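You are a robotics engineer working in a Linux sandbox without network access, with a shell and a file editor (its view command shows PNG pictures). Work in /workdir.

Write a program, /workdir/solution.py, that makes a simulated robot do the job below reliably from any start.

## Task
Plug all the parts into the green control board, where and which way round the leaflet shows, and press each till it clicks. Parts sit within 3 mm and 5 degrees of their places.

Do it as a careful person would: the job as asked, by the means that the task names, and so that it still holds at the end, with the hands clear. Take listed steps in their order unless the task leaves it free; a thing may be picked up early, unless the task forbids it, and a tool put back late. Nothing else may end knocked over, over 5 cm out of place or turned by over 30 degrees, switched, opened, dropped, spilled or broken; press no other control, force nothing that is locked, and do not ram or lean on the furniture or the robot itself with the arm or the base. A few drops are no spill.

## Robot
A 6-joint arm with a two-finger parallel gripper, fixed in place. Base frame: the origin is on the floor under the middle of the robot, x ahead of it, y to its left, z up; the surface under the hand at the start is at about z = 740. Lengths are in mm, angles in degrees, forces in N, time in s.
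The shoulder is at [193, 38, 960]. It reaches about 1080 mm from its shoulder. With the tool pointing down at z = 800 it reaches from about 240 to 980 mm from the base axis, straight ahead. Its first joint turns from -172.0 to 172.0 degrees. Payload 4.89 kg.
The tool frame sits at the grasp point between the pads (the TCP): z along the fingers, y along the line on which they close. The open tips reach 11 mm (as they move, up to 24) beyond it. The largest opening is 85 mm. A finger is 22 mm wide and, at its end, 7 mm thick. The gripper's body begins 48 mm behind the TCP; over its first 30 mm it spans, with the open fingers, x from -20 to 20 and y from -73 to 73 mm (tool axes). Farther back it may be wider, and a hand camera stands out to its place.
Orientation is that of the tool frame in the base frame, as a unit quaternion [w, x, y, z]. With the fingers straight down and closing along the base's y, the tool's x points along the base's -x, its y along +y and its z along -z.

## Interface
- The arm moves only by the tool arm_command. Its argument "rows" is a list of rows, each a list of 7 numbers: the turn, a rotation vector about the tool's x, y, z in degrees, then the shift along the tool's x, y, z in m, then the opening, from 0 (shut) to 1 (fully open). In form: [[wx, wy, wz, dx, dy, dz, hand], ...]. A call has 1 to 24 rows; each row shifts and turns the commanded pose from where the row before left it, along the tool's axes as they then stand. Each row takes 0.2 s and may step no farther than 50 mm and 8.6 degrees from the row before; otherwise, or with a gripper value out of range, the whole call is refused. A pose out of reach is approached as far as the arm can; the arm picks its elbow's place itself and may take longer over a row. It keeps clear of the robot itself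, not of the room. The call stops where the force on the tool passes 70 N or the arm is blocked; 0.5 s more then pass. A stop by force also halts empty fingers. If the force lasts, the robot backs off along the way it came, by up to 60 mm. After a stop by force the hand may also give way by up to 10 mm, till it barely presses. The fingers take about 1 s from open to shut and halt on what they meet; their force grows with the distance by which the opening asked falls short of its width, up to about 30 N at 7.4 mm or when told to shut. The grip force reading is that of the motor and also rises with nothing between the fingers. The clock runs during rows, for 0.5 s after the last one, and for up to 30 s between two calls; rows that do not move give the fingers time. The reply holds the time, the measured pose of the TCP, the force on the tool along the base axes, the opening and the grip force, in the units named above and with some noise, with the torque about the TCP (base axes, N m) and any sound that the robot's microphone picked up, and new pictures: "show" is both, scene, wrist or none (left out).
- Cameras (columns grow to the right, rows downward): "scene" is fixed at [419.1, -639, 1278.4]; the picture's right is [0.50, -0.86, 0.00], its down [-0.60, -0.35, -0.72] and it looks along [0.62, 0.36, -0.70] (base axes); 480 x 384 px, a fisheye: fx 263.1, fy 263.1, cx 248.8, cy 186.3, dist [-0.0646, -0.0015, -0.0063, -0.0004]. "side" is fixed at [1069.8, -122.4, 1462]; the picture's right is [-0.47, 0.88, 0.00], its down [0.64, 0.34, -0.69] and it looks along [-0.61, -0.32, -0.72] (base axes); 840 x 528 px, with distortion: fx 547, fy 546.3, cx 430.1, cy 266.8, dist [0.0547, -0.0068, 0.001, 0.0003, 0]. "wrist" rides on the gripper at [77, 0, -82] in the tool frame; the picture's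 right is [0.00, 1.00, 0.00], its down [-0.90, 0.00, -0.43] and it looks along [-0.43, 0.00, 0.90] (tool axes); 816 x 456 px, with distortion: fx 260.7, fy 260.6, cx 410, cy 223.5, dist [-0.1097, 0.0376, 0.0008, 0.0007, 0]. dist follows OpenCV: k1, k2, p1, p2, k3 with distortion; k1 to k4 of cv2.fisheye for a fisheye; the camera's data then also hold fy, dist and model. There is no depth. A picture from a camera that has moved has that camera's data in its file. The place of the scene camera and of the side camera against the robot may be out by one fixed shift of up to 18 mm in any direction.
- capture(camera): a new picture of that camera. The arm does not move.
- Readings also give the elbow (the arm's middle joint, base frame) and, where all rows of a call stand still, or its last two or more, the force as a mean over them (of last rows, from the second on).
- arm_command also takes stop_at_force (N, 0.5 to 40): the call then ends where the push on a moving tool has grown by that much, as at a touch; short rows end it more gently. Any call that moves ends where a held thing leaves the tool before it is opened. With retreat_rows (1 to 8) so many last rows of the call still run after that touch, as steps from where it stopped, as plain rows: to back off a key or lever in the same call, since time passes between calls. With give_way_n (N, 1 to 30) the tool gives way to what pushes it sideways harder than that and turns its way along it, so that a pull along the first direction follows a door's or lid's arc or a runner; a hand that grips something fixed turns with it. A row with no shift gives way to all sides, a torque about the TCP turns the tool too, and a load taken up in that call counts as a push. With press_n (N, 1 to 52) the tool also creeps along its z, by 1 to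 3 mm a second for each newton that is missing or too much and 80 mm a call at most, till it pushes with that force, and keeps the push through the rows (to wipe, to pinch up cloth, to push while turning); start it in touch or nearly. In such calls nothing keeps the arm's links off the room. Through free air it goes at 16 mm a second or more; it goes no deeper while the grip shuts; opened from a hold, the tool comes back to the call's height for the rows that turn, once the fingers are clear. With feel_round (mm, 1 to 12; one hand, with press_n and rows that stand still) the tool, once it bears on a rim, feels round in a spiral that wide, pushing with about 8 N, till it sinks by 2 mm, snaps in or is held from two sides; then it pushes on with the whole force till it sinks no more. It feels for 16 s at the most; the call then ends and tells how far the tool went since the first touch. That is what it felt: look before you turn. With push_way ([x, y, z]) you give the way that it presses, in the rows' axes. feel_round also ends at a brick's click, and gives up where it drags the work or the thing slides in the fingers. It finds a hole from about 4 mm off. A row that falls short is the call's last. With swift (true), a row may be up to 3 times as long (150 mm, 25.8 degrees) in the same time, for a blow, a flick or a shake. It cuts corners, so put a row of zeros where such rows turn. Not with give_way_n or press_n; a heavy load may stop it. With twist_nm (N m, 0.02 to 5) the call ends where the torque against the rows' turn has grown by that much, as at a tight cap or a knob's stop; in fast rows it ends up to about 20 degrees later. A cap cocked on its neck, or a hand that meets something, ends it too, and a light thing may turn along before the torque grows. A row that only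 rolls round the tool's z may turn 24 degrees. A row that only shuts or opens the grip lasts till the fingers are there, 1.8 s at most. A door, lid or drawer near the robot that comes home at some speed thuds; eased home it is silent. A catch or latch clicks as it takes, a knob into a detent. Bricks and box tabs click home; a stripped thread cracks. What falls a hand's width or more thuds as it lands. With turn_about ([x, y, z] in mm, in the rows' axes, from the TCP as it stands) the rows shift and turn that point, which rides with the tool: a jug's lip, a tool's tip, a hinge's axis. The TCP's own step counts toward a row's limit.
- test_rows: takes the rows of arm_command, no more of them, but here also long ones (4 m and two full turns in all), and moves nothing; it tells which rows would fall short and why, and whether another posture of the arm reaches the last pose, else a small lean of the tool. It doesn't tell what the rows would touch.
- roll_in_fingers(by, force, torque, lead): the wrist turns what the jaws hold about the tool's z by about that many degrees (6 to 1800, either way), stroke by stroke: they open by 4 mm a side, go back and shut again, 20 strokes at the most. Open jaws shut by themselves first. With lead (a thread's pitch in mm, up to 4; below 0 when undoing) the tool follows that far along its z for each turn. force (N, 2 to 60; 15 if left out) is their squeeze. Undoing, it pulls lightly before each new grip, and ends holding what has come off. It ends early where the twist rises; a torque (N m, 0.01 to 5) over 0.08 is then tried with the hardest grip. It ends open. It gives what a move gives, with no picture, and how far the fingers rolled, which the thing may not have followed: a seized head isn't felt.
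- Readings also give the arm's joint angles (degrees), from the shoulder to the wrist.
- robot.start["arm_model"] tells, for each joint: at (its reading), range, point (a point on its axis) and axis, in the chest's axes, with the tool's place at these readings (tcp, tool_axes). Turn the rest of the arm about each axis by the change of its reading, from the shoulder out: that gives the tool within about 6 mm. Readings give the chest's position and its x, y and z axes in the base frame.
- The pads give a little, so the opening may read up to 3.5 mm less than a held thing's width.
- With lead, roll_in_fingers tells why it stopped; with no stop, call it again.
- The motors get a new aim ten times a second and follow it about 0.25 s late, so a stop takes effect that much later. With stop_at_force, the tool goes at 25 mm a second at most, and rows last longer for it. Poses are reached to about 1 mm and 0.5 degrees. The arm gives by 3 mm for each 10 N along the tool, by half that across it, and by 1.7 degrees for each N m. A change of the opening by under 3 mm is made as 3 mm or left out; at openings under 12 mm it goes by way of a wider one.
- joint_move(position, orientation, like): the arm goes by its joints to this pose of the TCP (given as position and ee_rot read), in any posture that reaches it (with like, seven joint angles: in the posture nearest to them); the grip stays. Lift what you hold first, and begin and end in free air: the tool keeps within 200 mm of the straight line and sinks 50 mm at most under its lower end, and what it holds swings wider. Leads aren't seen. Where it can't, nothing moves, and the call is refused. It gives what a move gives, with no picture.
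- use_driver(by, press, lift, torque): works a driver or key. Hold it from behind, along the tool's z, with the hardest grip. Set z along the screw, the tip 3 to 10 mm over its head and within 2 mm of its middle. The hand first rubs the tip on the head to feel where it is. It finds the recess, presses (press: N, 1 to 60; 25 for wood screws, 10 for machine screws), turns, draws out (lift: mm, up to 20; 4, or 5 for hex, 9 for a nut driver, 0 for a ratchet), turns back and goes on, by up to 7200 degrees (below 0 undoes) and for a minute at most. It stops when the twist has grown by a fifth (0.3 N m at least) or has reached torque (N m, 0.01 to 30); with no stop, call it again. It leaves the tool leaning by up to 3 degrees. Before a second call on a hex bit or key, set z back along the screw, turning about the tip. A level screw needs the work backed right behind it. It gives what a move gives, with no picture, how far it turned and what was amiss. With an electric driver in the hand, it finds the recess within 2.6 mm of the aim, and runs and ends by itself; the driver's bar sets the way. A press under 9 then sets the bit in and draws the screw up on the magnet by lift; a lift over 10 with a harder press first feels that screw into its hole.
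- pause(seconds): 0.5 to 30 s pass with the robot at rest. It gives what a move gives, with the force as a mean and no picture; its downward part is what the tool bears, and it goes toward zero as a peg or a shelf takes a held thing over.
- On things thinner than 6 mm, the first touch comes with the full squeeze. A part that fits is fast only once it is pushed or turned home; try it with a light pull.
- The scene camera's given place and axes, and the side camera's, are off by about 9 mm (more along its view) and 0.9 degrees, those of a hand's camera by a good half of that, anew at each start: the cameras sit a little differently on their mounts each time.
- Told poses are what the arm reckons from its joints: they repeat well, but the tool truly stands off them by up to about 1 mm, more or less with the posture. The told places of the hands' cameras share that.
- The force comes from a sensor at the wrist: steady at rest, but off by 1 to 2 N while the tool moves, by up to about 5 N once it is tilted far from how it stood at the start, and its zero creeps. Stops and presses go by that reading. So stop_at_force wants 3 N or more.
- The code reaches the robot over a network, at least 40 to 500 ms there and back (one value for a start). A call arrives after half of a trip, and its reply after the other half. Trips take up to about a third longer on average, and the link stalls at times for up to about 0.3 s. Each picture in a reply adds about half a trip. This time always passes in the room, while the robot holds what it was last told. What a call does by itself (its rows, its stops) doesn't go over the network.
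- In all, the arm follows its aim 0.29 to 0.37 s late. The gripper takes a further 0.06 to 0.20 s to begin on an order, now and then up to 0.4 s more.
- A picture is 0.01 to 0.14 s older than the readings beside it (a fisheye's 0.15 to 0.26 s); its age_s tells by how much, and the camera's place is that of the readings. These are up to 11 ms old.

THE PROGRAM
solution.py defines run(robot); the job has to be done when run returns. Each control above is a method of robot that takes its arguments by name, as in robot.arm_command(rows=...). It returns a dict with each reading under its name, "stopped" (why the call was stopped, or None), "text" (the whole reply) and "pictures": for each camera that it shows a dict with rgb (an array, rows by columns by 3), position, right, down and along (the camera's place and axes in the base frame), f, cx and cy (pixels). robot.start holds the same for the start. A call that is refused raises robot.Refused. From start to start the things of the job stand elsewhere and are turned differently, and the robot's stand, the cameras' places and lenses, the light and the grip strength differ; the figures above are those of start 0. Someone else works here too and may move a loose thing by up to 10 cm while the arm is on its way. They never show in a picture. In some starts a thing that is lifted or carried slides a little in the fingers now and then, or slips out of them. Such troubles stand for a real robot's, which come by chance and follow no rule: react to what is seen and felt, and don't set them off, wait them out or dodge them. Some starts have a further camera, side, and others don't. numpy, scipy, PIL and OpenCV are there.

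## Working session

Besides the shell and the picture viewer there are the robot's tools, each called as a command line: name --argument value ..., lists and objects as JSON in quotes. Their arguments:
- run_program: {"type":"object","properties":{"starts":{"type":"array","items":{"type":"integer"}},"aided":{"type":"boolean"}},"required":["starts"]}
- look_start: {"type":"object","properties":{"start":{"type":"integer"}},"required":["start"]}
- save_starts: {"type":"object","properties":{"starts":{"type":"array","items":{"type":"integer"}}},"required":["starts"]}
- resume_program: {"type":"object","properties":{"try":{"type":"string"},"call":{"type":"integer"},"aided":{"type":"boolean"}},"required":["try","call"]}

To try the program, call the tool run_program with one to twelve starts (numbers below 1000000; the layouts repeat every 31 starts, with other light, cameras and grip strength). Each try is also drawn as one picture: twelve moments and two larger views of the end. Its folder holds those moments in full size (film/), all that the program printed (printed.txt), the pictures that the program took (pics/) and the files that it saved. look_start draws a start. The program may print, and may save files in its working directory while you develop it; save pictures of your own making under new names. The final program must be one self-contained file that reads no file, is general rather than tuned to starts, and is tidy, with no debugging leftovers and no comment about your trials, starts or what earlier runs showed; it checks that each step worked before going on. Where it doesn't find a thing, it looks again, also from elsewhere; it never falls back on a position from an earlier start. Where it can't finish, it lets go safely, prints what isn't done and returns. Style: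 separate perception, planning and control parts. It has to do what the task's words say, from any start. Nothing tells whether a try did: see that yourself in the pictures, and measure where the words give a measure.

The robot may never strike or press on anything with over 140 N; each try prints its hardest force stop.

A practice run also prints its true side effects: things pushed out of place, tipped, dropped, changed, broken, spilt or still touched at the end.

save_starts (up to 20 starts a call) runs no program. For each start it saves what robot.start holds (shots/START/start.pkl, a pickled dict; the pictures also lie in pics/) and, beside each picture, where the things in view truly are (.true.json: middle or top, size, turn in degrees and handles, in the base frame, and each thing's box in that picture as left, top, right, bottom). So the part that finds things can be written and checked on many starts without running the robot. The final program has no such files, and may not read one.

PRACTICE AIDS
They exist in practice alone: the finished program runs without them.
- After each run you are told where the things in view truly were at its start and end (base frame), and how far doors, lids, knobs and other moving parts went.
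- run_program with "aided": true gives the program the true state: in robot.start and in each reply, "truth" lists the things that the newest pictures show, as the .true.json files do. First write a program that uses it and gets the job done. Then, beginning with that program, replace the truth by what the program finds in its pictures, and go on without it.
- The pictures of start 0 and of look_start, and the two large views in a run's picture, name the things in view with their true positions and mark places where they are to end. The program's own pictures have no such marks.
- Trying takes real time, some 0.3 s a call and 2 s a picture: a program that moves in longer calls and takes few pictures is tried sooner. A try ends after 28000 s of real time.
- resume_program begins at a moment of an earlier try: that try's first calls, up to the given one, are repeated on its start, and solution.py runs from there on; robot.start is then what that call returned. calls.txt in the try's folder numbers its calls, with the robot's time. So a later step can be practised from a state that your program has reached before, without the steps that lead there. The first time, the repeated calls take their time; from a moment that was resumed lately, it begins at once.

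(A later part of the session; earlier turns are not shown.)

```bash
cd /workdir && cat src/b_models.py
```

```text
# ======================================================================================
# Models: what the things of the job look like, and where the leaflet puts them
# ======================================================================================

PALETTE = {  # under a light in which the bench top reads (120, 120, 120)
    "table": (120, 120, 120), "wood": (138, 102, 68), "pcb": (24, 68, 37),
    "black": (35, 34, 35), "white": (176, 173, 167), "silver": (130, 126, 125),
    "orange": (180, 80, 30), "red": (168, 34, 32), "green": (52, 120, 58),
    "teal": (36, 108, 114), "yellow": (162, 135, 28), "gold": (120, 86, 22),
    "blue": (22, 40, 84), "purple": (70, 35, 82)}
COLOURS = list(PALETTE)

BENCH_HEIGHT = 740.0     # a first guess; it is measured along with the board
BOARD_HEIGHT = 18.0      # of the circuit board's top over the bench
RIM_HEIGHT = 7.6         # of the highest sockets over the circuit board
WORK_RADIUS = 430.0      # loose parts are looked for this far round the board


@dataclass(eq=False)
class Kind:
    """A kind of part. Its frame has the board's axes when seated, and the origin at its foot."""

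    name: str
    solids: list
    seats: list               # origins in the board's frame
    mark: tuple               # colours of which at least one shows from any side
    symmetry: int = 1         # so many turns about z look and fit the same
    entry: float = 7.0        # it first meets its socket this far above its seat
    pockets: tuple = ()       # origins in the holder's frame

    @cached_property
    def shape(self):
        return Shape(self.solids)

    @cached_property
    def twins(self):
        return [turn("z", 360 * step / self.symmetry) for step in range(self.symmetry)]

    @cached_property
    def mass_centre(self):
        volumes = [ConvexHull(solid.corners).volume for solid in self.solids]
        return np.average([solid.corners.mean(0) for solid in self.solids], 0, volumes)

    @cached_property
    def rests(self):
        """The ways it can lie on the plane z = 0: (pose, tilt that tips it over), best first."""
        corners = self.shape.corners - self.mass_centre
        found = []
        for *down, offset in ConvexHull(corners).equations:
            rotation = Rotation.align_vectors([(0, 0, -1)], [down])[0].as_matrix()
            lying = corners @ rotation.T
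            footprint = ConvexHull(lying[lying[:, 2] < offset + 0.15, :2], qhull_options="QJ")
            tipping = np.degrees(np.arctan2(-footprint.equations[:, 2].max(), -offset))
            found.append((shift(z=-offset) @ pose(rotation) @ shift(*-self.mass_centre), tipping))
        rests = []
        for rest, tipping in sorted(found, key=lambda item: -item[1]):
            if tipping > 4 and all((rest @ twin)[2, :3] @ other[2, :3] < 0.99
                                   for other, _ in rests for twin in self.twins):
                rests.append((rest, tipping))
        return rests

    @cached_property
    def steady_rests(self):
        """Those on one of its square faces, from which it doesn't tip easily."""
        return [(rest, tipping) for rest, tipping in self.rests
                if tipping > 13 and np.abs(rest[2, :3]).max() > 0.995]


def module(length, width, colour, rail, rail_y):
    """A small circuit board on two rails; the back one is the shorter, which keys it."""
    return [box(length, width, 8.5, 10.1, colour), box(rail, 1.8, 0, 8.5, "black", y=-rail_y),
            box(rail - 5, 1.8, 0, 8.5, "black", y=rail_y)]


def eye(x):
    return cylinder(16, -5.4, 7, "silver").moved(shift(x, 0, 18.5) @ turn("x", 90))


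KINDS = [  # in the order of the leaflet's steps
    Kind("processor module", [
        *module(45.7, 19.7, "blue", 42.4, 8.2), box(9.7, 8.7, 10.1, 15.2, "silver", x=-19.7),
        *[box(37.8, 2.4, 10.1, 18.3, "black", y=y) for y in (-8.6, 8.6)],
        cylinder(3, 10.1, 12.3, "white", x=15),
        box(7.9, 7.9, 10.1, 11.1, "black").moved(shift(3) @ turn("z", 45))],
        seats=[(-14, 0, 0)], mark=("blue", "black")),
    Kind("motor driver", [
        *module(23.7, 17.8, "purple", 20.4, 7.2), box(13.9, 17, 10.1, 21, "silver", x=-4),
        cylinder(6.3, 10.1, 16.8, "yellow", x=7.9)],
        seats=[(40, 0, 0), (78, 0, 0)], mark=("purple",)),
    Kind("radio module", [
        *module(29.7, 17.8, "black", 26.4, 7.2), cylinder(5.9, 10.1, 25.6, "gold", x=-10),
        *[box(21.8, 2.2, 10.1, 18, "black", y=y) for y in (-7.8, 7.8)],
        box(13.8, 11.7, 10.1, 12.8, "silver", x=5.1)],
        seats=[(-74, 0, 0)], mark=("black",)),
    Kind("relay", [box(18.8, 15.2, 6.6, 22.3, "orange"), box(17, 13, 0, 6.6, "black")],
         seats=[(42, 48, 0), (78, 48, 0)], mark=("orange",), symmetry=2),
    Kind("terminal block", [
        box(20.6, 12.7, 8.2, 19.7, "green"), box(20, 7.1, 0, 8.2, "green"),
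        *[solid for x in (-7.5, -2.5, 2.5, 7.5) for solid in (
            cylinder(2.9, 19.7, 19.75, "silver", x), box(2.7, 12.8, 11.8, 14.5, "pcb", x))]],
        seats=[(-76, 48, 0), (-36, 48, 0)], mark=("green",), symmetry=2, entry=8.5,
        pockets=((-75, 0, 5), (-25, 0, 5))),
    Kind("blade fuse", [
        box(18.8, 4.7, 7, 19.7, "red"), *[box(5.3, 0.8, 0, 7, "silver", x) for x in (-4.65, 4.65)]],
        seats=[(3, 48, 0)], mark=("red",), symmetry=2, pockets=((20, 0, 5),)),
    Kind("display module", [
        *module(39.6, 29.6, "pcb", 36.4, 13.2), box(39.5, 21.6, 10.1, 18.5, "white", y=-4),
        box(34, 17, 18.5, 18.6, "black", y=-4), box(39.6, 2.4, 10.1, 18.3, "black", y=13.6)],
        seats=[(-28, -44, 0)], mark=("black",)),
    Kind("buzzer", [
        cylinder(18.8, 6, 16.8, "black"), cylinder(13, 0, 6, "black"),
        cylinder(3, 16.8, 16.9, "gold")],
        seats=[(-78, -46, 0)], mark=("black",), symmetry=20),
    Kind("distance sensor", [
        box(45, 1.5, 8.5, 28.6, "teal", y=6.1), box(12, 5.4, 0, 12, "white", y=1.5),
        eye(-13), eye(13)],
        seats=[(70, -46, 0)], mark=("teal",), entry=8.5, pockets=((78, -1.5, 5),)),
    Kind("speed knob", [
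        cylinder(19.3, 0, 15.7, "yellow"), cylinder(19.3, 15.7, 16.9, "yellow", taper=-1.2),
        cylinder(6.4, -0.05, 0, "black")],
        seats=[(22, -46, 8)], mark=("yellow",), symmetry=20, entry=13.0)]

BOARD = Shape([
    box(200, 140, -1.6, 0, "pcb"), box(220, 160, -BOARD_HEIGHT, -11, "silver"),
    *[box(24.2, 11.2, 0, 7.6, "green", x, 48) for x in (-76, -36)],
    *[box(21, 17.1, 0, 6, "black", x, 48) for x in (42, 78)],
    *[box(length - 2.5 * (1 + side), 5.8, 0, 6, "black", x, y + side * rail_y)
      for x, y, length, rail_y in ((-74, 0, 30.3, 7.2), (-14, 0, 46.3, 8.2), (40, 0, 24.3, 7.2),
                                   (78, 0, 24.3, 7.2), (-28, -44, 40.3, 13.2))
      for side in (-1, 1)],
    box(21.2, 7.7, 0, 6.6, "black", 3, 48), box(16.3, 9.5, 0, 7.6, "white", 70, -44.5),
    cylinder(17, 0, 5.5, "black", -78, -46), box(12, 12, 0, 7, "pcb", 22, -46),
    cylinder(6, 7, 19.5, "silver", 22, -46),
    *[cylinder(5.5, 0, 2, "silver", x, y) for x in (-95, 95) for y in (-65, 65)]], spacing=4)

LABELS = [  # the white print on the board: text and middle
    ("MOTOR", -75.70, 32.52), ("MOTOR", -35.90, 32.52), ("FUSE", 3.00, 32.48),
    ("RELAY", 41.78, 32.39), ("RELAY", 77.55, 32.39), ("RADIO", -73.79, -15.22),
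    ("CPU", -14.10, -15.24), ("DRIVER", 39.69, -15.13), ("DRIVER", 77.45, -15.14),
    ("BUZZER", -77.72, -60.70), ("SPEED", 21.74, -62.33), ("RANGE", 69.41, -58.78)]

HOLDER = Shape([box(219, 39.5, 0, 5, "white")] + [
    solid for x, length, width, top in ((-75, 21, 8, 10.6), (-25, 21, 8, 10.6),
                                        (20, 20.7, 7.1, 15.8), (78, 14.2, 8.2, 11.2))
    for solid in (box(length + 6, width + 6, 5, top, "white", x),
                  box(length, width, top, top + 0.05, "table", x))], spacing=2.5)

# The leaflet's frame: the middle of its lower edge, with y pointing away from the board.
LEAFLET_WIDTH, LEAFLET_TOP = 420.0, 270.0
LEAFLET = [box(LEAFLET_WIDTH + 30, 300, 0, 10 * step + 10, "white", y=146 + 5 * step)
           for step in range(int(LEAFLET_TOP / 10))]
NEIGHBOURS = [  # room left for whatever stands beside and behind it, and for the wall
    *[box(500, 400, 0, 70, "table", x, -200) for x in (-650, 650)],
    *[box(600, 400, 0, LEAFLET_TOP, "table", x, 230) for x in (-620, 620)],
    box(1900, 400, 0, 2000, "table", y=480)]

CAMERA = shift(76.8, 0, -81.7) @ turn("y", -25.5) @ turn("z", 90)  # in the frame of the tool
FULL_OPENING = 85.0
PAD_WIDTH, PAD_LENGTH = 22.0, 37.5


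def fingertip(opening):
    """How far the tips reach beyond the TCP: the fingers swing on an arc."""
    return np.sqrt(57.5 ** 2 - (np.asarray(opening) / 2 - 5.7) ** 2) - 33.2


def lowest_tip(tool, opening):
    """The height of the lowest corner of the fingers' pads."""
    pad = finger(opening)[0].corners
    return apply(tool, np.vstack([pad, pad * (1, -1, 1)]))[:, 2].min()


def finger(opening):
    """The finger on the side of the tool's +y, with its links."""
    def link(start, end, width, thickness):
        across = unit(np.subtract(end, start))[::-1] * (1, -1) * thickness / 2
        ring = np.array([start - across, start + across, end + across, end - across])
        return Solid(*[np.c_[np.full(4, x), ring] for x in (-width / 2, width / 2)], "black")

    y, z = opening / 2, fingertip(opening)
    return [box(PAD_WIDTH, 6.6, z - PAD_LENGTH, z, "black", y=y + 3.3),
            link((y + 10, z - 7), (y + 10, z - 40), 14, 8),
            link((y + 7, z - 46), (y + 31, z - 51), 27, 13),
            link((13.2, -77.5), (y + 7.5, z - 44.5), 39, 12),
            link((y + 25.5, z - 51), (0.17 * y + 55, -63 - 0.56 * y), 27, 12)]


PALM = [box(40, 75, -100, -50, "black"), cylinder(76, -150, -92, "black"),
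        box(16, 40, -130, -85, "black", x=-43)]
CAMERA_BODY = box(28, 28, -28, 2, "black").moved(CAMERA)


@dataclass(eq=False)
class Part:
    """A part as it is believed to lie, and the views that showed it there."""

    kind: Kind
    pose: np.ndarray
    views: list = field(default_factory=list)
    verdict: object = None

    @property
    def middle(self):
        return apply(self.pose, self.kind.shape.middle)


@dataclass
class Scene:
    """All that is known of the workplace. Poses are in the robot's base frame."""

    board: np.ndarray = None
    leaflet: np.ndarray = None
    holder: np.ndarray = None
    loose: list = field(default_factory=list)
    seated: list = field(default_factory=list)      # (kind, seat)
    tried: list = field(default_factory=list)       # grasps that haven't got the part in yet
    edges: list = field(default_factory=list)       # of the bench: (normal, offset, overhang)
    clutter: np.ndarray = None                      # points over leads and other low things
    bench_points: np.ndarray = None                 # a grid over what is surely bench

    @property
    def bench(self):
        """A frame on the bench top, under the board."""
        return self.board @ shift(z=-BOARD_HEIGHT)

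    @property
    def unfitted(self):
        """The kinds of which a socket is still empty."""
        return [kind for kind in KINDS if self.free_seats(kind)]

    def free_seats(self, kind):
        return [seat for seat in kind.seats if (kind, seat) not in self.seated]

    def seat_under(self, part):
        """The free seat in whose socket the part stands the right way round, if any."""
        for seat, twin in product(self.free_seats(part.kind), part.kind.twins):
            miss = untwist(inverse(self.board @ shift(*seat)) @ part.pose @ twin)
            if norm(miss[:3]) < 12 and norm(miss[3:5]) < 2.2 and miss[5] < part.kind.entry - 2.5:
                return seat
        return None

    def things(self, without=None):
        """(shape, pose) of the board, the holder and the parts."""
        things = [(BOARD, self.board)]
        things += [(kind.shape, self.board @ shift(*seat)) for kind, seat in self.seated]
        things += [(part.kind.shape, part.pose) for part in self.loose if part is not without]
        return things + ([] if self.holder is None else [(HOLDER, self.holder)])

    def obstacles(self, without=None):
        solids = [solid.moved(at) for shape, at in self.things(without) for solid in shape.solids]
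        if self.leaflet is not None:
            solids += [solid.moved(self.leaflet) for solid in LEAFLET + NEIGHBOURS]
        return solids

    def is_open(self, points):
        """Which points lie over the bench, and neither under the leaflet nor among its neighbours."""
        local = apply(inverse(self.leaflet), points)
        x, y = np.abs(local[..., 0]), local[..., 1]
        is_open = (x < 440) & (y < np.where(x < LEAFLET_WIDTH / 2 + 20, 0, 60))
        for normal, offset, overhang in self.edges:
            is_open &= points @ normal < offset + overhang
        return is_open
```

```bash
cd /workdir && sed -n 1,420p src/c_perception.py
```

```text
# ======================================================================================
# Perception: colours and outlines of the models, matched against pictures
# ======================================================================================

MISMATCH = 5.0           # the most that one pixel of the wrong colour can cost
SHADES = {"table": (0.4, 0.2), "wood": (0.4, 0.25), "black": (1.4, 0.3), "silver": (0.8, 0.35),
          "white": (0.45, 0.2)}  # spread of the log of the brightness, downward and upward
GROUND = [COLOURS.index("table"), COLOURS.index("wood")]


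@cache
def colour_table():
    """How unlikely each colour of the palette is to look like this, in any shade and glare."""
    levels = ((np.arange(64, dtype=np.float32) + 0.5) / 4) ** 2
    seen = np.stack(np.meshgrid(levels, levels, levels, indexing="ij"), -1)
    level = seen.mean(-1)
    tint = seen - level[..., None]
    table = np.empty((*level.shape, len(COLOURS)), np.float32)
    for index, (name, colour) in enumerate(PALETTE.items()):
        own_level, own_tint = np.mean(colour), np.subtract(colour, np.mean(colour))
        shade = level / own_level
        if norm(own_tint) > 12:
            shade = np.clip(tint @ own_tint / (own_tint @ own_tint), 0.02, shade)
        elif name == "black":
            shade = np.minimum(shade, 1.1)
        darker, lighter = SHADES.get(name, (0.65, 0.22))
        misfit = norm(tint - shade[..., None] * own_tint, axis=-1) / (2.0 + 0.03 * level)
        table[..., index] = (misfit ** 2 / 2 + (level - shade * own_level) / 18
                             + (np.log(shade) / np.where(shade < 1, darker, lighter)) ** 2 / 2)
    return np.minimum(table, MISMATCH)


def colour_costs(colours):
    cells = (np.sqrt(colours.clip(0, 255)) * 4).astype(int)
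    return colour_table()[cells[..., 0], cells[..., 1], cells[..., 2]]


class Camera:
    """What is learnt of a camera: how it truly sits on its mount, and its colour balance."""

    def __init__(self):
        self.correction = np.eye(4)
        self.gain = np.array([0.85, 0.95, 0.88])

    def view(self, picture, opening=None, scene=None):
        view = View(self, picture, opening)
        if scene is not None and scene.board is not None:
            self._balance(view, scene)
        burnt = (view.rgb.max(-1) > 248) & (view.rgb.min(-1) > 205)
        view.rgb *= np.float32(self.gain)
        view.rgb[burnt] = view.rgb[burnt].max(-1, keepdims=True)
        return view

    def _balance(self, view, scene):
        """Set the gains so that the bench round the board looks as in the palette."""
        points = np.array(list(product(range(-300, 301, 6), range(-300, 301, 6), [0])))
        points = apply(scene.bench, points[(np.abs(points) > (125, 95, 0)).any(1)])
        if scene.leaflet is not None:
            points = points[apply(inverse(scene.leaflet), points)[:, 1] < -10]
        colours, seen = view.sample(points[None])
        balanced = colours[seen] * self.gain
        grey = colours[seen][np.ptp(balanced, axis=1) < 0.22 * balanced.mean(1)]
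        if len(grey) > 150:
            level = grey.mean(1)
            usual = np.abs(level / np.percentile(level, 62) - 1) < 0.07
            self.gain = np.divide(PALETTE["table"], np.median(grey[usual], 0))


class View:
    """One picture with its camera's pose; for the wrist camera, with the hand masked out."""

    def __init__(self, camera, picture, opening):
        self.camera, self.lens = camera, Lens(picture)
        self.rgb = picture["rgb"].astype(np.float32)
        left, _, right = np.linalg.svd(np.array([picture[k] for k in ("right", "down", "along")]).T)
        self.told = pose(left @ right, picture["position"])
        self.free = np.zeros(self.rgb.shape[:2], np.uint8)
        self.free[2:-2, 2:-2] = 1
        if opening is not None:
            fingers = finger(opening)
            for solid in [*fingers, *[s.moved(turn("z", 180)) for s in fingers], *PALM[:1]]:
                pixels = self.pixels(apply(self.tool, Shape([solid], 4).edge_samples[0]))
                pixels = pixels[pixels[:, 0] > -1e3]
                if len(pixels):
                    cv2.fillConvexPoly(self.free, cv2.convexHull(np.int32(pixels + 0.5)), 0)
            self.free = cv2.erode(self.free, np.ones((3, 3), np.uint8))

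    @property
    def pose(self):
        return self.told @ self.camera.correction

    @property
    def tool(self):
        return self.told @ inverse(CAMERA)

    @property
    def origin(self):
        return self.pose[:3, 3]

    def pixels(self, points):
        return self.lens.project(apply(inverse(self.pose), points))

    def read(self, pixels):
        """Colours at a grid of pixels, and which of them show the room and not the hand."""
        columns, rows = np.float32(pixels[..., 0]), np.float32(pixels[..., 1])
        return (cv2.remap(self.rgb, columns, rows, cv2.INTER_CUBIC).clip(0),
                cv2.remap(self.free, columns, rows, cv2.INTER_NEAREST) > 0)

    def sample(self, points):
        return self.read(self.pixels(points))

    def flat(self, frame, half_size, cell):
        """The picture laid onto the frame's plane z = 0: rows run along its y, columns along x."""
        x, y = np.meshgrid(*[np.arange(-round(half / cell), round(half / cell) + 1) * cell
                             for half in np.broadcast_to(half_size, 2)])
        return self.sample(apply(frame, np.stack([x, y, 0 * x], -1)))

    def shows(self, point, radius):
        """The share of a level ring round the point that is in view."""
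        angles = np.linspace(0, 2 * np.pi, 12, endpoint=False)
        return self.sample((point + radius * np.c_[np.cos(angles), np.sin(angles), 0 * angles])[None])[1].mean()

    def resolution(self, point):
        return self.lens.focal[0] / norm(point - self.origin)


def first_hits(things, origin, points):
    """For the rays through the points: the distance to the nearest thing, and its colour."""
    rays = unit(points - origin)
    depths, colours = np.full(len(rays), np.inf), np.full(len(rays), GROUND[0])
    for shape, at in things:
        centre = apply(at, shape.middle) - origin
        near = np.flatnonzero(norm(np.cross(rays, centre), axis=1) < shape.radius)
        if len(near):
            depth, solid = shape.cast(apply(inverse(at), origin), rays[near] @ at[:3, :3])
            closer = depth < depths[near]
            depths[near[closer]], colours[near[closer]] = depth[closer], shape.colours[solid[closer]]
    return depths, colours


def hidden(points, view, things, depth):
    """Which points lie more than depth behind one of the things."""
    return first_hits(things, view.origin, points)[0] < norm(points - view.origin, axis=1) - depth


# ---- flat things: the board, the leaflet and the holder ----

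def mosaic(views, frame, half_size, cell, feature):
    """The mean over the views of a feature of the colours on a plane; 0 where none shows it."""
    total, count = 0.0, 1e-6
    for view in views:
        colours, seen = view.flat(frame, half_size, cell)
        total, count = total + feature(colours) * seen[..., None], count + seen[..., None]
    return np.float32(total / count)


def match_flat(image, template, cell, yaws, x_range, y_range):
    """The best score of a template on a mosaic, and its pose there, turned about the middle."""
    middle = (np.array(image.shape[1::-1]) - 1) / 2
    half = (np.array(template.shape[1::-1]) - 1) / 2
    low = np.array([x_range[0], y_range[0]]) / cell - half
    size = np.int32(np.array([x_range[1], y_range[1]]) / cell + half - low + 1)
    best = (-np.inf, None)
    for yaw in yaws:
        rotation = turn("z", yaw)[:2, :2]
        turned = cv2.warpAffine(image, np.c_[rotation, middle + rotation @ low], size,
                                flags=cv2.INTER_LINEAR | cv2.WARP_INVERSE_MAP)
        _, score, _, where = cv2.minMaxLoc(cv2.matchTemplate(turned, template, cv2.TM_CCORR))
        if score > best[0]:
            best = (score, turn("z", yaw) @ shift(*(low + half + where) * cell))
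    return best


def top_view(shape, half_size, cell):
    """The colour of the shape at each cell, seen from above; the bench's where it isn't."""
    x, y = np.meshgrid(*[np.arange(-round(h / cell), round(h / cell) + 1) * cell for h in half_size])
    _, colours = first_hits([(shape, np.eye(4))], np.array([0, 0, 5e3]), np.c_[x.flat, y.flat, 0 * x.ravel()])
    return colours.reshape(x.shape)


def share(mask):
    return np.float32(mask / mask.sum())


def brightness(colours):
    """Log of the brightness of grey things, as against the bench; 0 for coloured ones."""
    level = colours.mean(-1, keepdims=True) + 1
    grey = np.ptp(colours, axis=-1, keepdims=True) < 0.22 * level
    return np.log(level / PALETTE["table"][0]).clip(-0.5, 0.45) * grey


def find_boards(views, centre, reach):
    """(score, pose) of what looks like the board within reach of a point, best first."""
    def green_and_dark(colours):
        red, green, blue = np.moveaxis(colours + 8, -1, 0)
        greenness = np.clip((green / np.maximum(red, 0.9 * blue) - 1.12) / 0.25, 0, 1)
        return np.stack([greenness, -np.log(green / 70).clip(-0.9, 0.2)], -1)

    cell = 3.0
    frame = shift(*centre[:2], BENCH_HEIGHT + BOARD_HEIGHT)
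    image = mosaic(views, frame, reach + 200, cell, green_and_dark)
    colours = top_view(BOARD, (135, 105), cell)
    print_, sockets = (colours == COLOURS.index(name) for name in ("pcb", "black"))
    round_it = np.isin(colours, [GROUND[0], COLOURS.index("silver")])
    template = np.dstack([share(print_) - share(round_it), share(sockets) - share(print_)])
    density = cv2.blur(image[..., 0], (45, 45)) - cv2.blur(image[..., 0], (101, 101))
    found = []
    for _ in range(4):
        _, _, _, where = cv2.minMaxLoc(density)
        cv2.circle(density, where, 45, -1.0, -1)
        window = np.dstack([cv2.getRectSubPix(np.ascontiguousarray(layer), (141, 141), where)
                            for layer in np.moveaxis(image, -1, 0)])
        score, at = match_flat(window, template, cell, range(0, 360, 3), (-45, 45), (-45, 45))
        found.append((score, frame @ shift(*(np.array(where) - (len(image) - 1) / 2) * cell) @ at))
    return sorted(found, key=lambda item: -item[0])


def find_leaflet(views, scene):
    """Score and pose of the leaflet, by its long white lower edge that faces the board."""
    cell = 3.0
    x, y = np.meshgrid(np.arange(-80, 81) * cell, np.arange(-24, 25) * cell)
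    across = np.abs(x) < LEAFLET_WIDTH / 2
    template = (share(across & (y > 0) & (y < 14)) - share(across & (y < 0) & (y > -14))
                + 0.5 * share(across & (y > 45)) - 0.5 * share(across & (y < -14) & (y > -40))
                + 0.15 * share(across & (y > 0) & (y < 25)) - 0.15 * share(~across & (y > 0) & (y < 25)))
    image = mosaic(views, scene.bench, 540, cell, brightness)
    score, at = match_flat(image, template, cell, np.arange(0, 360, 1.5), (-150, 150), (90, 300))
    return score, scene.bench @ at


def find_holder(views, scene):
    """Score and pose of the white holder strip, with its x along the leaflet's."""
    cell = 2.0
    frame = scene.leaflet.copy()
    frame[:3, 3] = scene.bench[:3, 3] + (0, 0, 5)
    x, y = np.meshgrid(np.arange(-62, 63) * cell, np.arange(-17, 18) * cell)
    inside = (np.abs(x) < HOLDER.high[0]) & (np.abs(y) < HOLDER.high[1])
    ends = np.abs(x) > HOLDER.high[0] - 14
    template = (share(inside) - share(~inside)
                + 0.3 * share(inside & ends) - 0.3 * share(~inside & ends & (np.abs(y) < 20)))
    image = mosaic(views, frame, 440, cell, brightness)
    rows, columns = np.mgrid[:len(image), :len(image)] * cell - 440
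    points = apply(frame, np.stack([columns, rows, 0 * rows], -1))
    image[apply(inverse(scene.leaflet), points)[..., 1] > -10] = 0
    image[(np.abs(apply(inverse(scene.board), points)[..., :2]) < (112, 82)).all(-1)] = 0
    score, at = match_flat(image, template, cell, np.arange(-90, 90, 1.5), (-240, 240), (-300, 300))
    return score, frame @ at @ shift(z=-5)


def find_bench_edges(views, scene):
    """(normal, offset, overhang) of the lines at which the bench ends.

    Parts may lie up to the overhang beyond one: farther where a wooden table adjoins the bench.
    """
    def surfaces(colours):
        bench, wood = np.moveaxis(colour_costs(colours)[..., GROUND] < 2, -1, 0)
        return np.stack([0.5 - bench, wood], -1)

    cell, reach, band = 5.0, 560, 6
    votes = mosaic(views, scene.bench, reach, cell, surfaces).reshape(-1, 2)
    steps = np.arange(-reach, reach + 1, cell)
    points = apply(scene.bench, [(x, y, 0) for y, x in product(steps, steps)])
    counted = scene.is_open(points)
    points, votes = points[counted], votes[counted]
    normals = turn("z", np.arange(0, 360, 1.0))[:, :3, 0]
    edges = []
    for _ in range(3):
        rings = np.int32((normals @ (points - scene.bench[:3, 3]).T).clip(0, reach) / cell)
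        beyond, area = (np.array([np.bincount(row, weights, len(steps))[::-1].cumsum()[::-1] for row in rings])
                        for weights in (votes[:, 0], np.abs(votes[:, 0])))
        lengths = 2 * cell / band * (beyond - np.maximum(np.roll(beyond, band, 1), np.roll(beyond, -band, 1)))
        lengths[(beyond < 0.3 * area) | (np.abs(np.arange(len(steps)) * cell - 300) > 190)] = 0
        best, ring = np.unravel_index(lengths.argmax(), lengths.shape)
        if lengths.max() < 150:
            break
        outside = rings[best] >= ring
        edges.append((normals[best], normals[best] @ scene.bench[:3, 3] + ring * cell,
                      110.0 if votes[outside, 1].mean() > 0.5 else 15.0))
        points, votes = points[~outside], votes[~outside]
    return edges


# ---- the board's print, which fixes its pose and the camera's mount ----

LETTER_WIDTHS = {"I": 0.278, "M": 0.833, **dict.fromkeys("FLTZ", 0.611),
                 **dict.fromkeys("EPSVY", 0.667), **dict.fromkeys("ABCDNRU", 0.722),
                 **dict.fromkeys("GO", 0.778)}
PRINT_CELL = 0.25


@cache
def print_template(text):
    """The text in bold capitals, in the cells and the row order of View.flat."""
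    em, fine = 7.55, 16
    width, height, stroke = sum(LETTER_WIDTHS[c] for c in text) * em, 0.688 * em, 0.135 * em
    size = np.round((np.array([width, height]) / 2 + 1.5) / PRINT_CELL).astype(int) * 2 + 1
    canvas = np.zeros(size[::-1] * int(fine * PRINT_CELL), np.uint8)
    left = -width / 2
    for letter in text:
        glyph = cv2.putText(np.zeros((400, 400), np.uint8), letter, (50, 300),
                            cv2.FONT_HERSHEY_SIMPLEX, 10, 255)
        dots = np.argwhere(glyph)[:, ::-1]
        dots = (dots - dots.min(0) + 0.5) / (np.ptp(dots, axis=0) + 1)
        advance = LETTER_WIDTHS[letter] * em
        inset = (0.015 if letter in "AVYT" else 0.055) * em + stroke / 2
        dots = dots * (advance - 2 * inset, stroke - height) + (left + inset, (height - stroke) / 2)
        for dot in dots * fine + np.array(canvas.shape[::-1]) / 2 - 0.5:
            cv2.circle(canvas, np.int32(dot * 16), int(stroke * fine * 8), 255, -1, shift=4)
        left += advance
    return cv2.GaussianBlur(np.float32(cv2.resize(canvas, size, interpolation=cv2.INTER_AREA)), (0, 0), 1)


def read_labels(view, board, reach, things=()):
    """Points of the board's print, in its frame, and the pixels at which the view shows them."""
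    points, pixels = [], []
    for text, x, y in LABELS:
        template = print_template(text)
        half = (np.array(template.shape[::-1]) - 1) / 2 * PRINT_CELL
        frame = board @ shift(x, y)
        outline = apply(frame, list(product(np.linspace(1.5 - half[0], half[0] - 1.5, 7), (-2, 2), [0])))
        clear = (view.sample(outline[None])[1] & ~hidden(outline, view, things, 2)).mean()
        if view.resolution(frame[:3, 3]) < 0.9 or clear < 0.3:
            continue
        patch = view.flat(frame, half + reach, PRINT_CELL)[0][..., 0].copy()
        scores = cv2.matchTemplate(patch, template, cv2.TM_CCOEFF_NORMED)
        _, score, _, (column, row) = cv2.minMaxLoc(scores)
        inside = 0 < column < scores.shape[1] - 1 and 0 < row < len(scores) - 1
        if inside and score > (0.68 if clear == 1 else 0.8):
            peak = np.add((column, row), (vertex(*scores[row, column - 1:column + 2]),
                                          vertex(*scores[row - 1:row + 2, column])))
            points.append((x, y, 0))
            pixels.append(view.pixels(apply(frame, [*(peak * PRINT_CELL - reach), 0])))
    return np.reshape(points, (-1, 3)), np.reshape(pixels, (-1, 2))


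def vertex(before, peak, after):
    """Where a parabola through three values, one step apart, has its top."""
    return 0.5 * (before - after) / np.minimum(before + after - 2 * peak, -1e-9)


def register_board(views, board, reach, things, height_doubt=0.7, calibrate=False):
    """The board's pose from its print, and how many labels agree; may also set the mount."""
    camera = views[0].camera
    agreeing = 0
    for radius in (reach, 2.0):
        sightings = [(view, *read_labels(view, board, radius, things)) for view in views]
        if not any(len(points) for _, points, _ in sightings):
            return board, 0

        def misses(values):
            at, mount = board @ twist([0, 0, *values[:4]]), camera.correction
            if calibrate:
                mount = twist(values[4:])
            return np.vstack([view.lens.project(apply(inverse(view.told @ mount) @ at, points)) - pixels
                              for view, points, pixels in sightings])

        doubts = [reach / 5, reach, reach, height_doubt] + [0.7, 0.7, 0.7, 6, 6, 8] * calibrate
        start = np.r_[np.zeros(4), untwist(camera.correction)][:len(doubts)]
        values = solve_robustly(lambda v: np.r_[misses(v).ravel() / 0.3, v / doubts], start, 20,
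                                exact=len(doubts))
        agreeing = int((norm(misses(values), axis=1) < 1.5).sum())
        board = board @ twist([0, 0, *values[:4]])
        if calibrate:
            camera.correction = twist(values[4:])
    return board, agreeing


# ---- solid things: poses from colours, then from outlines ----

@dataclass
class Trace:
    """Points on a shape's edges, and what a view shows of those edges."""

    points: np.ndarray       # in the shape's frame
    pixels: np.ndarray       # where the edge was found
    normals: np.ndarray      # of the edge in the picture
    weights: np.ndarray      # how clearly it was found
    contrasts: np.ndarray    # how clearly it should show

    def misses(self, lens, shape_in_camera):
        return ((lens.project(apply(shape_in_camera, self.points)) - self.pixels) * self.normals).sum(1)


def trace_outline(shape, at, view, reach, things):
    """Look for the shape's visible colour edges up to reach pixels aside of where they should be."""
    origin = apply(inverse(at), view.origin)
    points, tangents = shape.edge_samples
    sights = points - origin
    sides = np.cross(tangents, unit(sights))
    keep = (norm(sides, axis=1) > 0.3) & (shape.cast(origin, unit(sights))[0] > norm(sights, axis=1) - 0.15)
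    points, tangents, sides = points[keep], tangents[keep], unit(sides[keep])
    colours = []
    for side in (-0.25, 0.25):
        depth, solid = shape.cast(origin, unit(points + side * sides - origin))
        colours.append(np.where(np.isfinite(depth), shape.colours[solid], -1))
    world = apply(at, points)
    keep = (colours[0] != colours[1]) & ~hidden(world, view, things, 4)
    keep &= view.sample(world[None])[1][0] if len(world) else False
    if not keep.any():
        return Trace(*[np.zeros((0, *size)) for size in ([3], [2], [2], [], [])])
    points, colours = points[keep], np.array(colours)[:, keep]
    pixels = view.pixels(world[keep])
    along = unit(view.pixels(apply(at, points + 0.1 * tangents[keep])) - pixels)
    normals = along[:, ::-1] * (-1, 1)
    aside = view.pixels(apply(at, points + 0.1 * sides[keep])) - pixels
    normals *= np.sign((aside * normals).sum(1))[:, None]

    steps = np.arange(-reach - 2, reach + 2.1, 0.5)
    lines = pixels[:, None] + steps[:, None] * normals[:, None]
    profile = np.mean([view.read(lines + step * along[:, None])[0] for step in (-0.8, 0, 0.8)], 0)
    slope = norm(profile[:, 2:] - profile[:, :-2], axis=-1)
    slope = (slope[:, 1:-3] + 2 * slope[:, 2:-2] + slope[:, 3:-1]) / 4
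    likeness = np.exp(-0.5 * colour_costs(profile))
    rows = np.arange(len(points))
    inner = likeness[rows, :, colours.max(0)]
    before, after = (np.where(colour[:, None] < 0, 1.15 - inner, likeness[rows, :, colour])
                     for colour in colours)
    strength = slope[:, 1:-1] / (slope[:, 1:-1] + 30) * np.sqrt(before[:, 1:-7] * after[:, 7:-1])
```

```bash
cd /workdir && sed -n 420,790p src/c_perception.py
```

```text
    strength = slope[:, 1:-1] / (slope[:, 1:-1] + 30) * np.sqrt(before[:, 1:-7] * after[:, 7:-1])
    strength *= (slope[:, 1:-1] >= slope[:, 2:]) & (slope[:, 1:-1] > slope[:, :-2])
    strength *= view.read(lines)[1][:, 4:-4]
    best = (strength * np.exp(-(steps[4:-4] / (1.3 * reach)) ** 2)).argmax(1)
    weights = np.clip((strength[rows, best] - 0.05) / 0.22, 0, 1)
    offsets = steps[4 + best] + 0.5 * vertex(*(slope[rows, best + k] for k in range(3))).clip(-1, 1)
    shades = np.array(list(PALETTE.values()))[np.maximum(colours, GROUND[0])]
    contrasts = np.clip(norm(shades[0] - shades[1], axis=1) / 110, 0.25, 1) ** 2
    return Trace(points, pixels + offsets[:, None] * normals, normals, weights, contrasts)


def refine(shape, at, views, doubts, things=(), axes=np.eye(3), reaches=(5, 3, 2, 1.5)):
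    """Fit a pose to the outlines in the views.

    The doubts tell how far it may turn about and move along the given axes.
    """
    pivot = pose(axes, apply(at, shape.middle))
    local = inverse(pivot) @ at
    values = np.zeros(6)
    for reach in reaches:
        traces = [(view.lens, inverse(view.pose) @ pivot,
                   trace_outline(shape, pivot @ twist(values) @ local, view, reach, things))
                  for view in views]

        def residuals(candidate):
            moved = twist(candidate) @ local
            misses = [trace.misses(lens, to_camera @ moved) * trace.weights for lens, to_camera, trace in traces]
            return np.concatenate([np.concatenate(misses) / (0.3 * reach), 3 * candidate / doubts])

        values = solve_robustly(residuals, values, 4, 1.0, exact=6)
    return pivot @ twist(values) @ local


def outline_support(shape, at, view, things):
    """The shares of the outline and of its faint edges that the view confirms, and their points.

    The outline may be shifted a little as a whole, as the arm knows its own place only so well.
    """
    trace = trace_outline(shape, at, view, 2.5, things)
    misses = trace.misses(view.lens, inverse(view.pose) @ at)
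    shifts = np.array(list(product(np.arange(-1.2, 1.3, 0.4), repeat=2)))
    hits = np.exp(-((misses + shifts @ trace.normals.T) / 1.1) ** 2) * np.minimum(2 * trace.weights, 1)
    hits = hits[(hits @ trace.contrasts).argmax()]
    faint = hits[trace.contrasts < 0.4]
    return (hits @ trace.contrasts / (trace.contrasts.sum() + 1e-6),
            (faint.sum() + 4) / (len(faint) + 10), len(misses))


class Patch:
    """The colours that a view shows round a point, as evidence for something new there."""

    def __init__(self, view, centre, half_size, cell, things):
        self.origin, self.centre, self.cell = view.origin, centre, cell
        sight = unit(centre - view.origin)
        right = unit(np.cross(view.pose[:3, 1], sight))
        self.axes = np.array([right, np.cross(sight, right)])
        self.half = int(np.ceil(half_size / cell))
        steps = np.arange(-self.half, self.half + 1) * cell
        self.points = centre + np.stack(np.meshgrid(steps, steps), -1) @ self.axes
        colours, self.seen = view.sample(self.points)
        self.costs = colour_costs(colours)
        self.depths, known = (values.reshape(self.seen.shape) for values in
                              first_hits(things, self.origin, self.points.reshape(-1, 3)))
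        self.gains = (ground_costs(self.costs, known, 2.5 / cell)[..., None] - self.costs) * self.seen[..., None]

    def draw(self, shape, at, points):
        """Depth and colour (-1 where it misses) of the shape along the rays through the points."""
        rays = unit(points.reshape(-1, 3) - self.origin) @ at[:3, :3]
        depth, solid = shape.cast(apply(inverse(at), self.origin), rays)
        return depth, np.where(np.isfinite(depth), shape.colours[solid], -1)

    def search(self, shape, poses):
        """For poses centred on the patch: the evidence at the best shift, and that shift."""
        size = int(np.ceil(shape.radius / self.cell))
        inner = slice(self.half - size, self.half + size + 1)
        drawn = np.array([self.draw(shape, at, self.points[inner, inner])[1] for at in poses])
        scores = 0
        for colour in np.unique(shape.colours):
            windows = np.lib.stride_tricks.sliding_window_view(self.gains[..., colour], (2 * size + 1,) * 2)
            scores = scores + np.float32(drawn == colour) @ windows.reshape(len(windows) ** 2, -1).T
        rows, columns = np.divmod(scores.argmax(1), len(windows))
        return scores.max(1) * self.cell ** 2, (np.c_[columns, rows] - inner.start) * self.cell @ self.axes

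    def weigh(self, shape, at):
        """The evidence for the shape at this pose, and the share of its colours that match."""
        depth, colours = self.draw(shape, at, self.points)
        shown = np.flatnonzero((colours >= 0) & self.seen.ravel() & (depth < self.depths.ravel() + 4))
        gains, costs = (values.reshape(-1, len(COLOURS))[shown, colours[shown]]
                        for values in (self.gains, self.costs))
        return gains.sum() * self.cell ** 2, (1 - costs / MISMATCH).sum() / max(len(shown), 1)


def ground_costs(costs, known, slack):
    """How unlike the bench, or the known things within slack cells, each pixel is."""
    ground = np.minimum(costs[..., GROUND[0]], costs[..., GROUND[1]] + 0.7)
    kernel = np.ones((2 * int(slack) + 1,) * 2, np.uint8)
    for colour in np.unique(known):
        near = cv2.dilate(np.uint8(known == colour), kernel) > 0
        ground = np.where(near, np.minimum(ground, costs[..., colour]), ground)
    return ground


@dataclass
class Verdict:
    evidence: float          # for the part as against the background, in mm squared
    colour: float            # share of its area that has the right colour
    outline: float           # share of its outline that is found, by contrast
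    faint: float             # share of its faint edges, as of metal on the bench, that is found

    @property
    def quality(self):
        return self.colour * self.outline

    @property
    def convincing(self):
        return self.quality > 0.22 and self.evidence > 180

    @property
    def score(self):
        return max(self.evidence, 1.0) * (0.25 + self.quality) * (1 + self.faint)


def judge(shape, at, views, things):
    """How well the views bear out a shape at a pose; those spoilt by glare or shade count less."""
    middle = apply(at, shape.middle)
    rows, weights = [], []
    for view in views:
        evidence, colour = Patch(view, middle, shape.radius, 0.8, things).weigh(shape, at)
        outline, faint, count = outline_support(shape, at, view, things)
        rows.append((evidence, colour, outline, faint))
        weights.append(count * view.resolution(middle) * (0.1 + colour * outline) ** 1.5 + 1e-6)
    return Verdict(*np.average(rows, 0, weights))


# ---- loose parts ----

MAP_CELL = 1.5


def compare_with_scene(view, scene, height):
    """For a map at this height over the bench: its points, and what the view shows at them.

    The masks tell where it shows the bare bench, something known, and something unknown.
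    """
    frame = scene.bench @ shift(z=height)
    colours, seen = view.flat(frame, WORK_RADIUS, MAP_CELL)
    steps = (np.arange(len(seen)) - len(seen) // 2) * MAP_CELL
    points = apply(frame, np.stack([*np.meshgrid(steps, steps), np.zeros(seen.shape)], -1))
    seen &= scene.is_open(points) & (norm(points - view.origin, axis=-1) < view.lens.focal[0] / 0.5)
    known = np.full(seen.shape, GROUND[0])
    known[seen] = first_hits(scene.things(), view.origin, points[seen])[1]
    costs = colour_costs(colours)
    telling = [i for i, name in enumerate(COLOURS) if name not in ("silver", "white", "pcb")]
    unknown = seen & (ground_costs(costs, known, 2) - costs[..., telling].min(-1) > 1.2)
    bare = seen & (known == GROUND[0]) & (costs[..., GROUND[0]] < 2)
    return points, bare, seen & (known != GROUND[0]), unknown


def find_spots(view, scene):
    """(strength, point) of the places where something lies that isn't yet accounted for."""
    def blurred(mask, sigma):
        return cv2.GaussianBlur(np.float32(mask), (0, 0), sigma / MAP_CELL)

    points, bare, known, unknown = compare_with_scene(view, scene, 8)
    response = (blurred(unknown, 5) - 0.6 * blurred(unknown, 15)) * (blurred(bare | known, 20) > 0.22)
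    peaks = (response == cv2.dilate(response, np.ones((13, 13)))) & (response > 0.25)
    return sorted(zip(response[peaks], points[peaks]), key=lambda spot: -spot[0])


def find_clutter(views, scene):
    """Points over the leads and whatever else lies on the bench, besides the known things."""
    votes = 0.0
    for view in views:
        points, bare, _, unknown = compare_with_scene(view, scene, 2)
        votes = votes + (1.0 * unknown - (bare & ~unknown)) / norm(points - view.origin, axis=-1) ** 3
    return points[votes > 0] + 3 * UP


def find_bench_points(scene):
    """A grid over the span of the board and the parts, well away from the bench's edges."""
    span = np.vstack([apply(scene.board, BOARD.corners), *[part.middle for part in scene.loose]])
    sides = ConvexHull(span[:, :2]).equations
    points = apply(scene.bench, list(product(range(-400, 401, 15), range(-400, 401, 15), [0])))
    points = points[(points[:, :2] @ sides[:, :2].T + sides[:, 2] < 10).all(1)]
    for normal, offset, overhang in scene.edges:
        points = points[points @ normal < offset - (30 if overhang > 50 else 55)]
    return points


def best_views(views, point, count):
    """The views that show the point best."""
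    def worth(view):
        return view.shows(point, 22) ** 2 * view.resolution(point) * unit(view.origin - point)[2]
    return sorted((view for view in views if view.shows(point, 10) > 0.6), key=worth, reverse=True)[:count]


def levels_under(point, scene):
    """The heights over the bench on which a part at this point may lie."""
    x, y, _ = np.abs(apply(inverse(scene.board), point))
    if x < 125 and y < 95:
        return [BOARD_HEIGHT + 3] * bool(x < 105 and y < 75) + [5.0] * bool(x > 95 or y > 65)
    if scene.holder is not None and (np.abs(apply(inverse(scene.holder), point)[:2]) < (128, 38)).all():
        return [3.0]
    return [0.0]


def guess_poses(kind, patch, floor, any_tilt):
    """(evidence, pose) for the ways in which the kind could lie on the floor in the patch."""
    shape = kind.shape
    attitudes = [rest for rest, _ in kind.rests]
    if any_tilt:
        attitudes = [turn("x", tilt) @ turn("z", roll) for tilt in np.arange(0, 181, 22.5)
                     for roll in np.arange(0, 360 / kind.symmetry, 22.5 / max(np.sin(np.radians(tilt)), 0.01))]
    turns = np.array([turn("z", yaw) @ attitude for attitude in attitudes for yaw in range(0, 360, 15)])
    turns[:, :3, 3] = 0
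    middles = spread(turns, shape.middle[None])[:, 0]
    heights = floor + middles[:, 2] - spread(turns, shape.corners)[..., 2].min(1)

    def placed(targets):
        sights = targets - patch.origin
        poses = turns.copy()
        poses[:, :3, 3] = patch.origin + sights * ((heights - patch.origin[2]) / sights[..., 2])[:, None] - middles
        return poses

    evidence, shifts = patch.search(shape, placed(patch.centre))
    poses, guesses = placed(patch.centre + shifts), []
    for index in np.argsort(-evidence)[:150]:
        if len(guesses) < 8 and all(turn_between(kind, poses[index], other) > 35 for _, other in guesses):
            guesses.append((evidence[index], poses[index]))
    return guesses


def turn_between(kind, first, second):
    """The angle between two poses of a part, but for turns that make no difference to it."""
    traces = [np.trace(first[:3, :3].T @ (second @ twin)[:3, :3]) for twin in kind.twins]
    return np.degrees(np.arccos(np.clip((max(traces) - 1) / 2, -1, 1)))


def overlap(first, second):
    """The share of one part's edges that lie well inside the other part, whichever is more."""
    return max((b.kind.shape.distance(apply(inverse(b.pose) @ a.pose, a.kind.shape.edge_samples[0])) < -0.5).mean()
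               for a, b in ((first, second), (second, first)))


def lies_flat(kind, at, scene):
    """Whether a part at this pose is on the bare bench, in one of its ways to rest."""
    lowest = apply(at, kind.shape.corners)[:, 2].min() - scene.bench[2, 3]
    return (levels_under(apply(at, kind.shape.middle), scene) == [0.0] and abs(lowest) < 1.5
            and level_out(kind, at, 0, 4) is not at)


def settle(kind, at, views, scene, things, reaches=(5, 3, 2, 1.5)):
    """Refine the pose of a part that lies flat on the bench, or anyhow on something else."""
    doubts = (20, 20, 30, 15, 15, 10)
    flat = lies_flat(kind, at, scene)
    if flat:
        at, doubts = level_out(kind, at, scene.bench[2, 3], 4), (0.4, 0.4, 30, 15, 15, 0.4)
    fitted = refine(kind.shape, at, views, doubts, things, reaches=reaches)
    if kind.symmetry > 2:
        fitted = fitted @ turn("z", -untwist(inverse(at) @ fitted)[2])
    return level_out(kind, fitted, scene.bench[2, 3], 4) if flat else fitted


def level_out(kind, at, floor, limit):
    """The nearest pose in which the part rests on the floor, if it is within limit degrees."""
    ups = np.array([(rest @ twin)[2, :3] for rest, _ in kind.rests for twin in kind.twins])
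    up = ups[(ups @ at[2, :3]).argmax()]
    if up @ at[2, :3] < np.cos(np.radians(limit)):
        return at
    righting = pose(Rotation.align_vectors([UP], [at[:3, :3] @ up])[0].as_matrix())
    at = turned_about(apply(at, kind.shape.middle), righting) @ at
    return shift(z=floor - apply(at, kind.shape.corners)[:, 2].min()) @ at


def identify(point, views, kinds, scene, without=None, any_tilt=False):
    """The part of one of these kinds that best explains the views at a point, or None."""
    views = best_views(views, point, 3)
    if not views:
        return None
    things = scene.things(without)
    guesses = []
    for kind in kinds:
        patch = Patch(views[0], point, kind.shape.radius + 16, kind.shape.radius / 15, things)
        marked = patch.gains[..., [COLOURS.index(name) for name in kind.mark]].max(-1) > 1.2
        if marked.sum() * patch.cell ** 2 > 10:
            for level in levels_under(point, scene):
                found = guess_poses(kind, patch, scene.bench[2, 3] + level, any_tilt)
                guesses += [(evidence, kind, at) for evidence, at in found[:8 if len(kinds) == 1 else 3]]
    guesses.sort(key=lambda guess: -guess[0])
    parts = [fit_part(kind, at, views, scene, things) for evidence, kind, at in guesses[:8]
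             if evidence > max(100.0, 0.6 * guesses[0][0])]
    return max(parts, key=lambda part: part.verdict.score, default=None)


def fit_part(kind, at, views, scene, things):
    at = settle(kind, at, views, scene, things)
    return Part(kind, at, views, judge(kind.shape, at, views, things))


def polish(part, scene, things):
    """Fit again from poses turned a little, as long as that gives a better fit."""
    for _ in range(4):
        axes = "z" if lies_flat(part.kind, part.pose, scene) else "xyz"
        poses = [turned_about(part.middle, turn(axis, angle)) @ part.pose
                 for axis in axes for angle in (-12, -6, 6, 12)]
        best = max((fit_part(part.kind, at, part.views, scene, things) for at in poses),
                   key=lambda other: other.verdict.score)
        if best.verdict.score < 1.03 * part.verdict.score:
            break
        part = best
    return part


# ---- a part in the hand ----

def edge_field(view):
    """The edges in a view, as complex numbers: doubled direction, and clearness up to 1."""
    image = cv2.GaussianBlur(np.sqrt(view.rgb), (0, 0), 0.6)
    slopes = cv2.Sobel(image, cv2.CV_32F, 1, 0) + 1j * cv2.Sobel(image, cv2.CV_32F, 0, 1)
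    return (slopes ** 2).sum(-1) / ((np.abs(slopes) ** 2).sum(-1) + 16) * view.free


class Imprint:
    """The edges that a part showed when it had just been grasped, to tell later how it has slid."""

    def __init__(self, shape, in_tool, view):
        at = view.tool @ in_tool
        corners = view.pixels(apply(at, shape.corners))
        low = np.maximum(np.int32(corners.min(0)) - 3, 0)
        high = np.minimum(np.int32(corners.max(0)) + 4, view.lens.size)
        pixels = np.stack(np.meshgrid(*map(np.arange, low, high)), -1)
        rays = view.lens.rays(pixels) @ view.pose[:3, :3].T
        depths = first_hits([(shape, at)], view.origin, view.origin + rays.reshape(-1, 3))[0]
        depths = cv2.erode(depths.reshape(rays.shape[:2]).clip(0, 1e3), np.ones((4, 4)))
        edges = edge_field(view)[pixels[..., 1], pixels[..., 0]]
        chosen = (depths < 999) & (np.abs(edges) > 0.25) & (pixels[..., 0] % 2 == 0)
        self.points = apply(inverse(view.tool), view.origin + rays[chosen] * depths[chosen, None])
        self.edges, self.in_tool = edges[chosen], in_tool
        self.middle = apply(in_tool, shape.middle)

    def locate(self, view):
        """The part's pose in the tool's frame now, and how well the view agrees with that.

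        Between the pads it can turn about the tool's y, and slide across or along the line of sight.
        """
        along = unit((self.middle - CAMERA[:3, 3]) * (1, 0, 1))
        across = np.cross((0, 1, 0), along)
        best = np.zeros(3)
        for steps, counts in (((10, 0.5, 3), (3, 30, 4)), ((2, 0.15, 0.7), (4, 8, 4))):
            ranges = [np.arange(-count, count + 1) * step for step, count in zip(steps, counts)]
            trials = best + np.array(list(product(*ranges)))
            slides = shift(*self.middle) @ turn("y", trials[:, 0]) @ shift(*-self.middle)
            slides[:, :3, 3] += trials[:, 1:] @ [across, along]
            scores = self.agreement(view, slides)
            chosen = (scores - np.abs(trials) @ (0.012, 0.004, 0.015)).argmax()
            best = trials[chosen]
        return slides[chosen] @ self.in_tool, scores[chosen]

    def agreement(self, view, slides):
        """For each slide, how well the view shows the edges again; 1 if just as they were."""
        field = edge_field(view)
        field = np.float32(np.dstack([field.real, field.imag]))
        scores = []
        for first in range(0, len(slides), 500):
            to_camera = inverse(view.pose) @ view.tool @ slides[first:first + 500]
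            pixels = np.float32(view.lens.project(spread(to_camera, self.points)))
            found = cv2.remap(field, pixels[..., 0], pixels[..., 1], cv2.INTER_LINEAR)
            scores.append(found[..., 0] @ self.edges.real + found[..., 1] @ self.edges.imag)
        return np.concatenate(scores) / (np.abs(self.edges) ** 2).sum()
```

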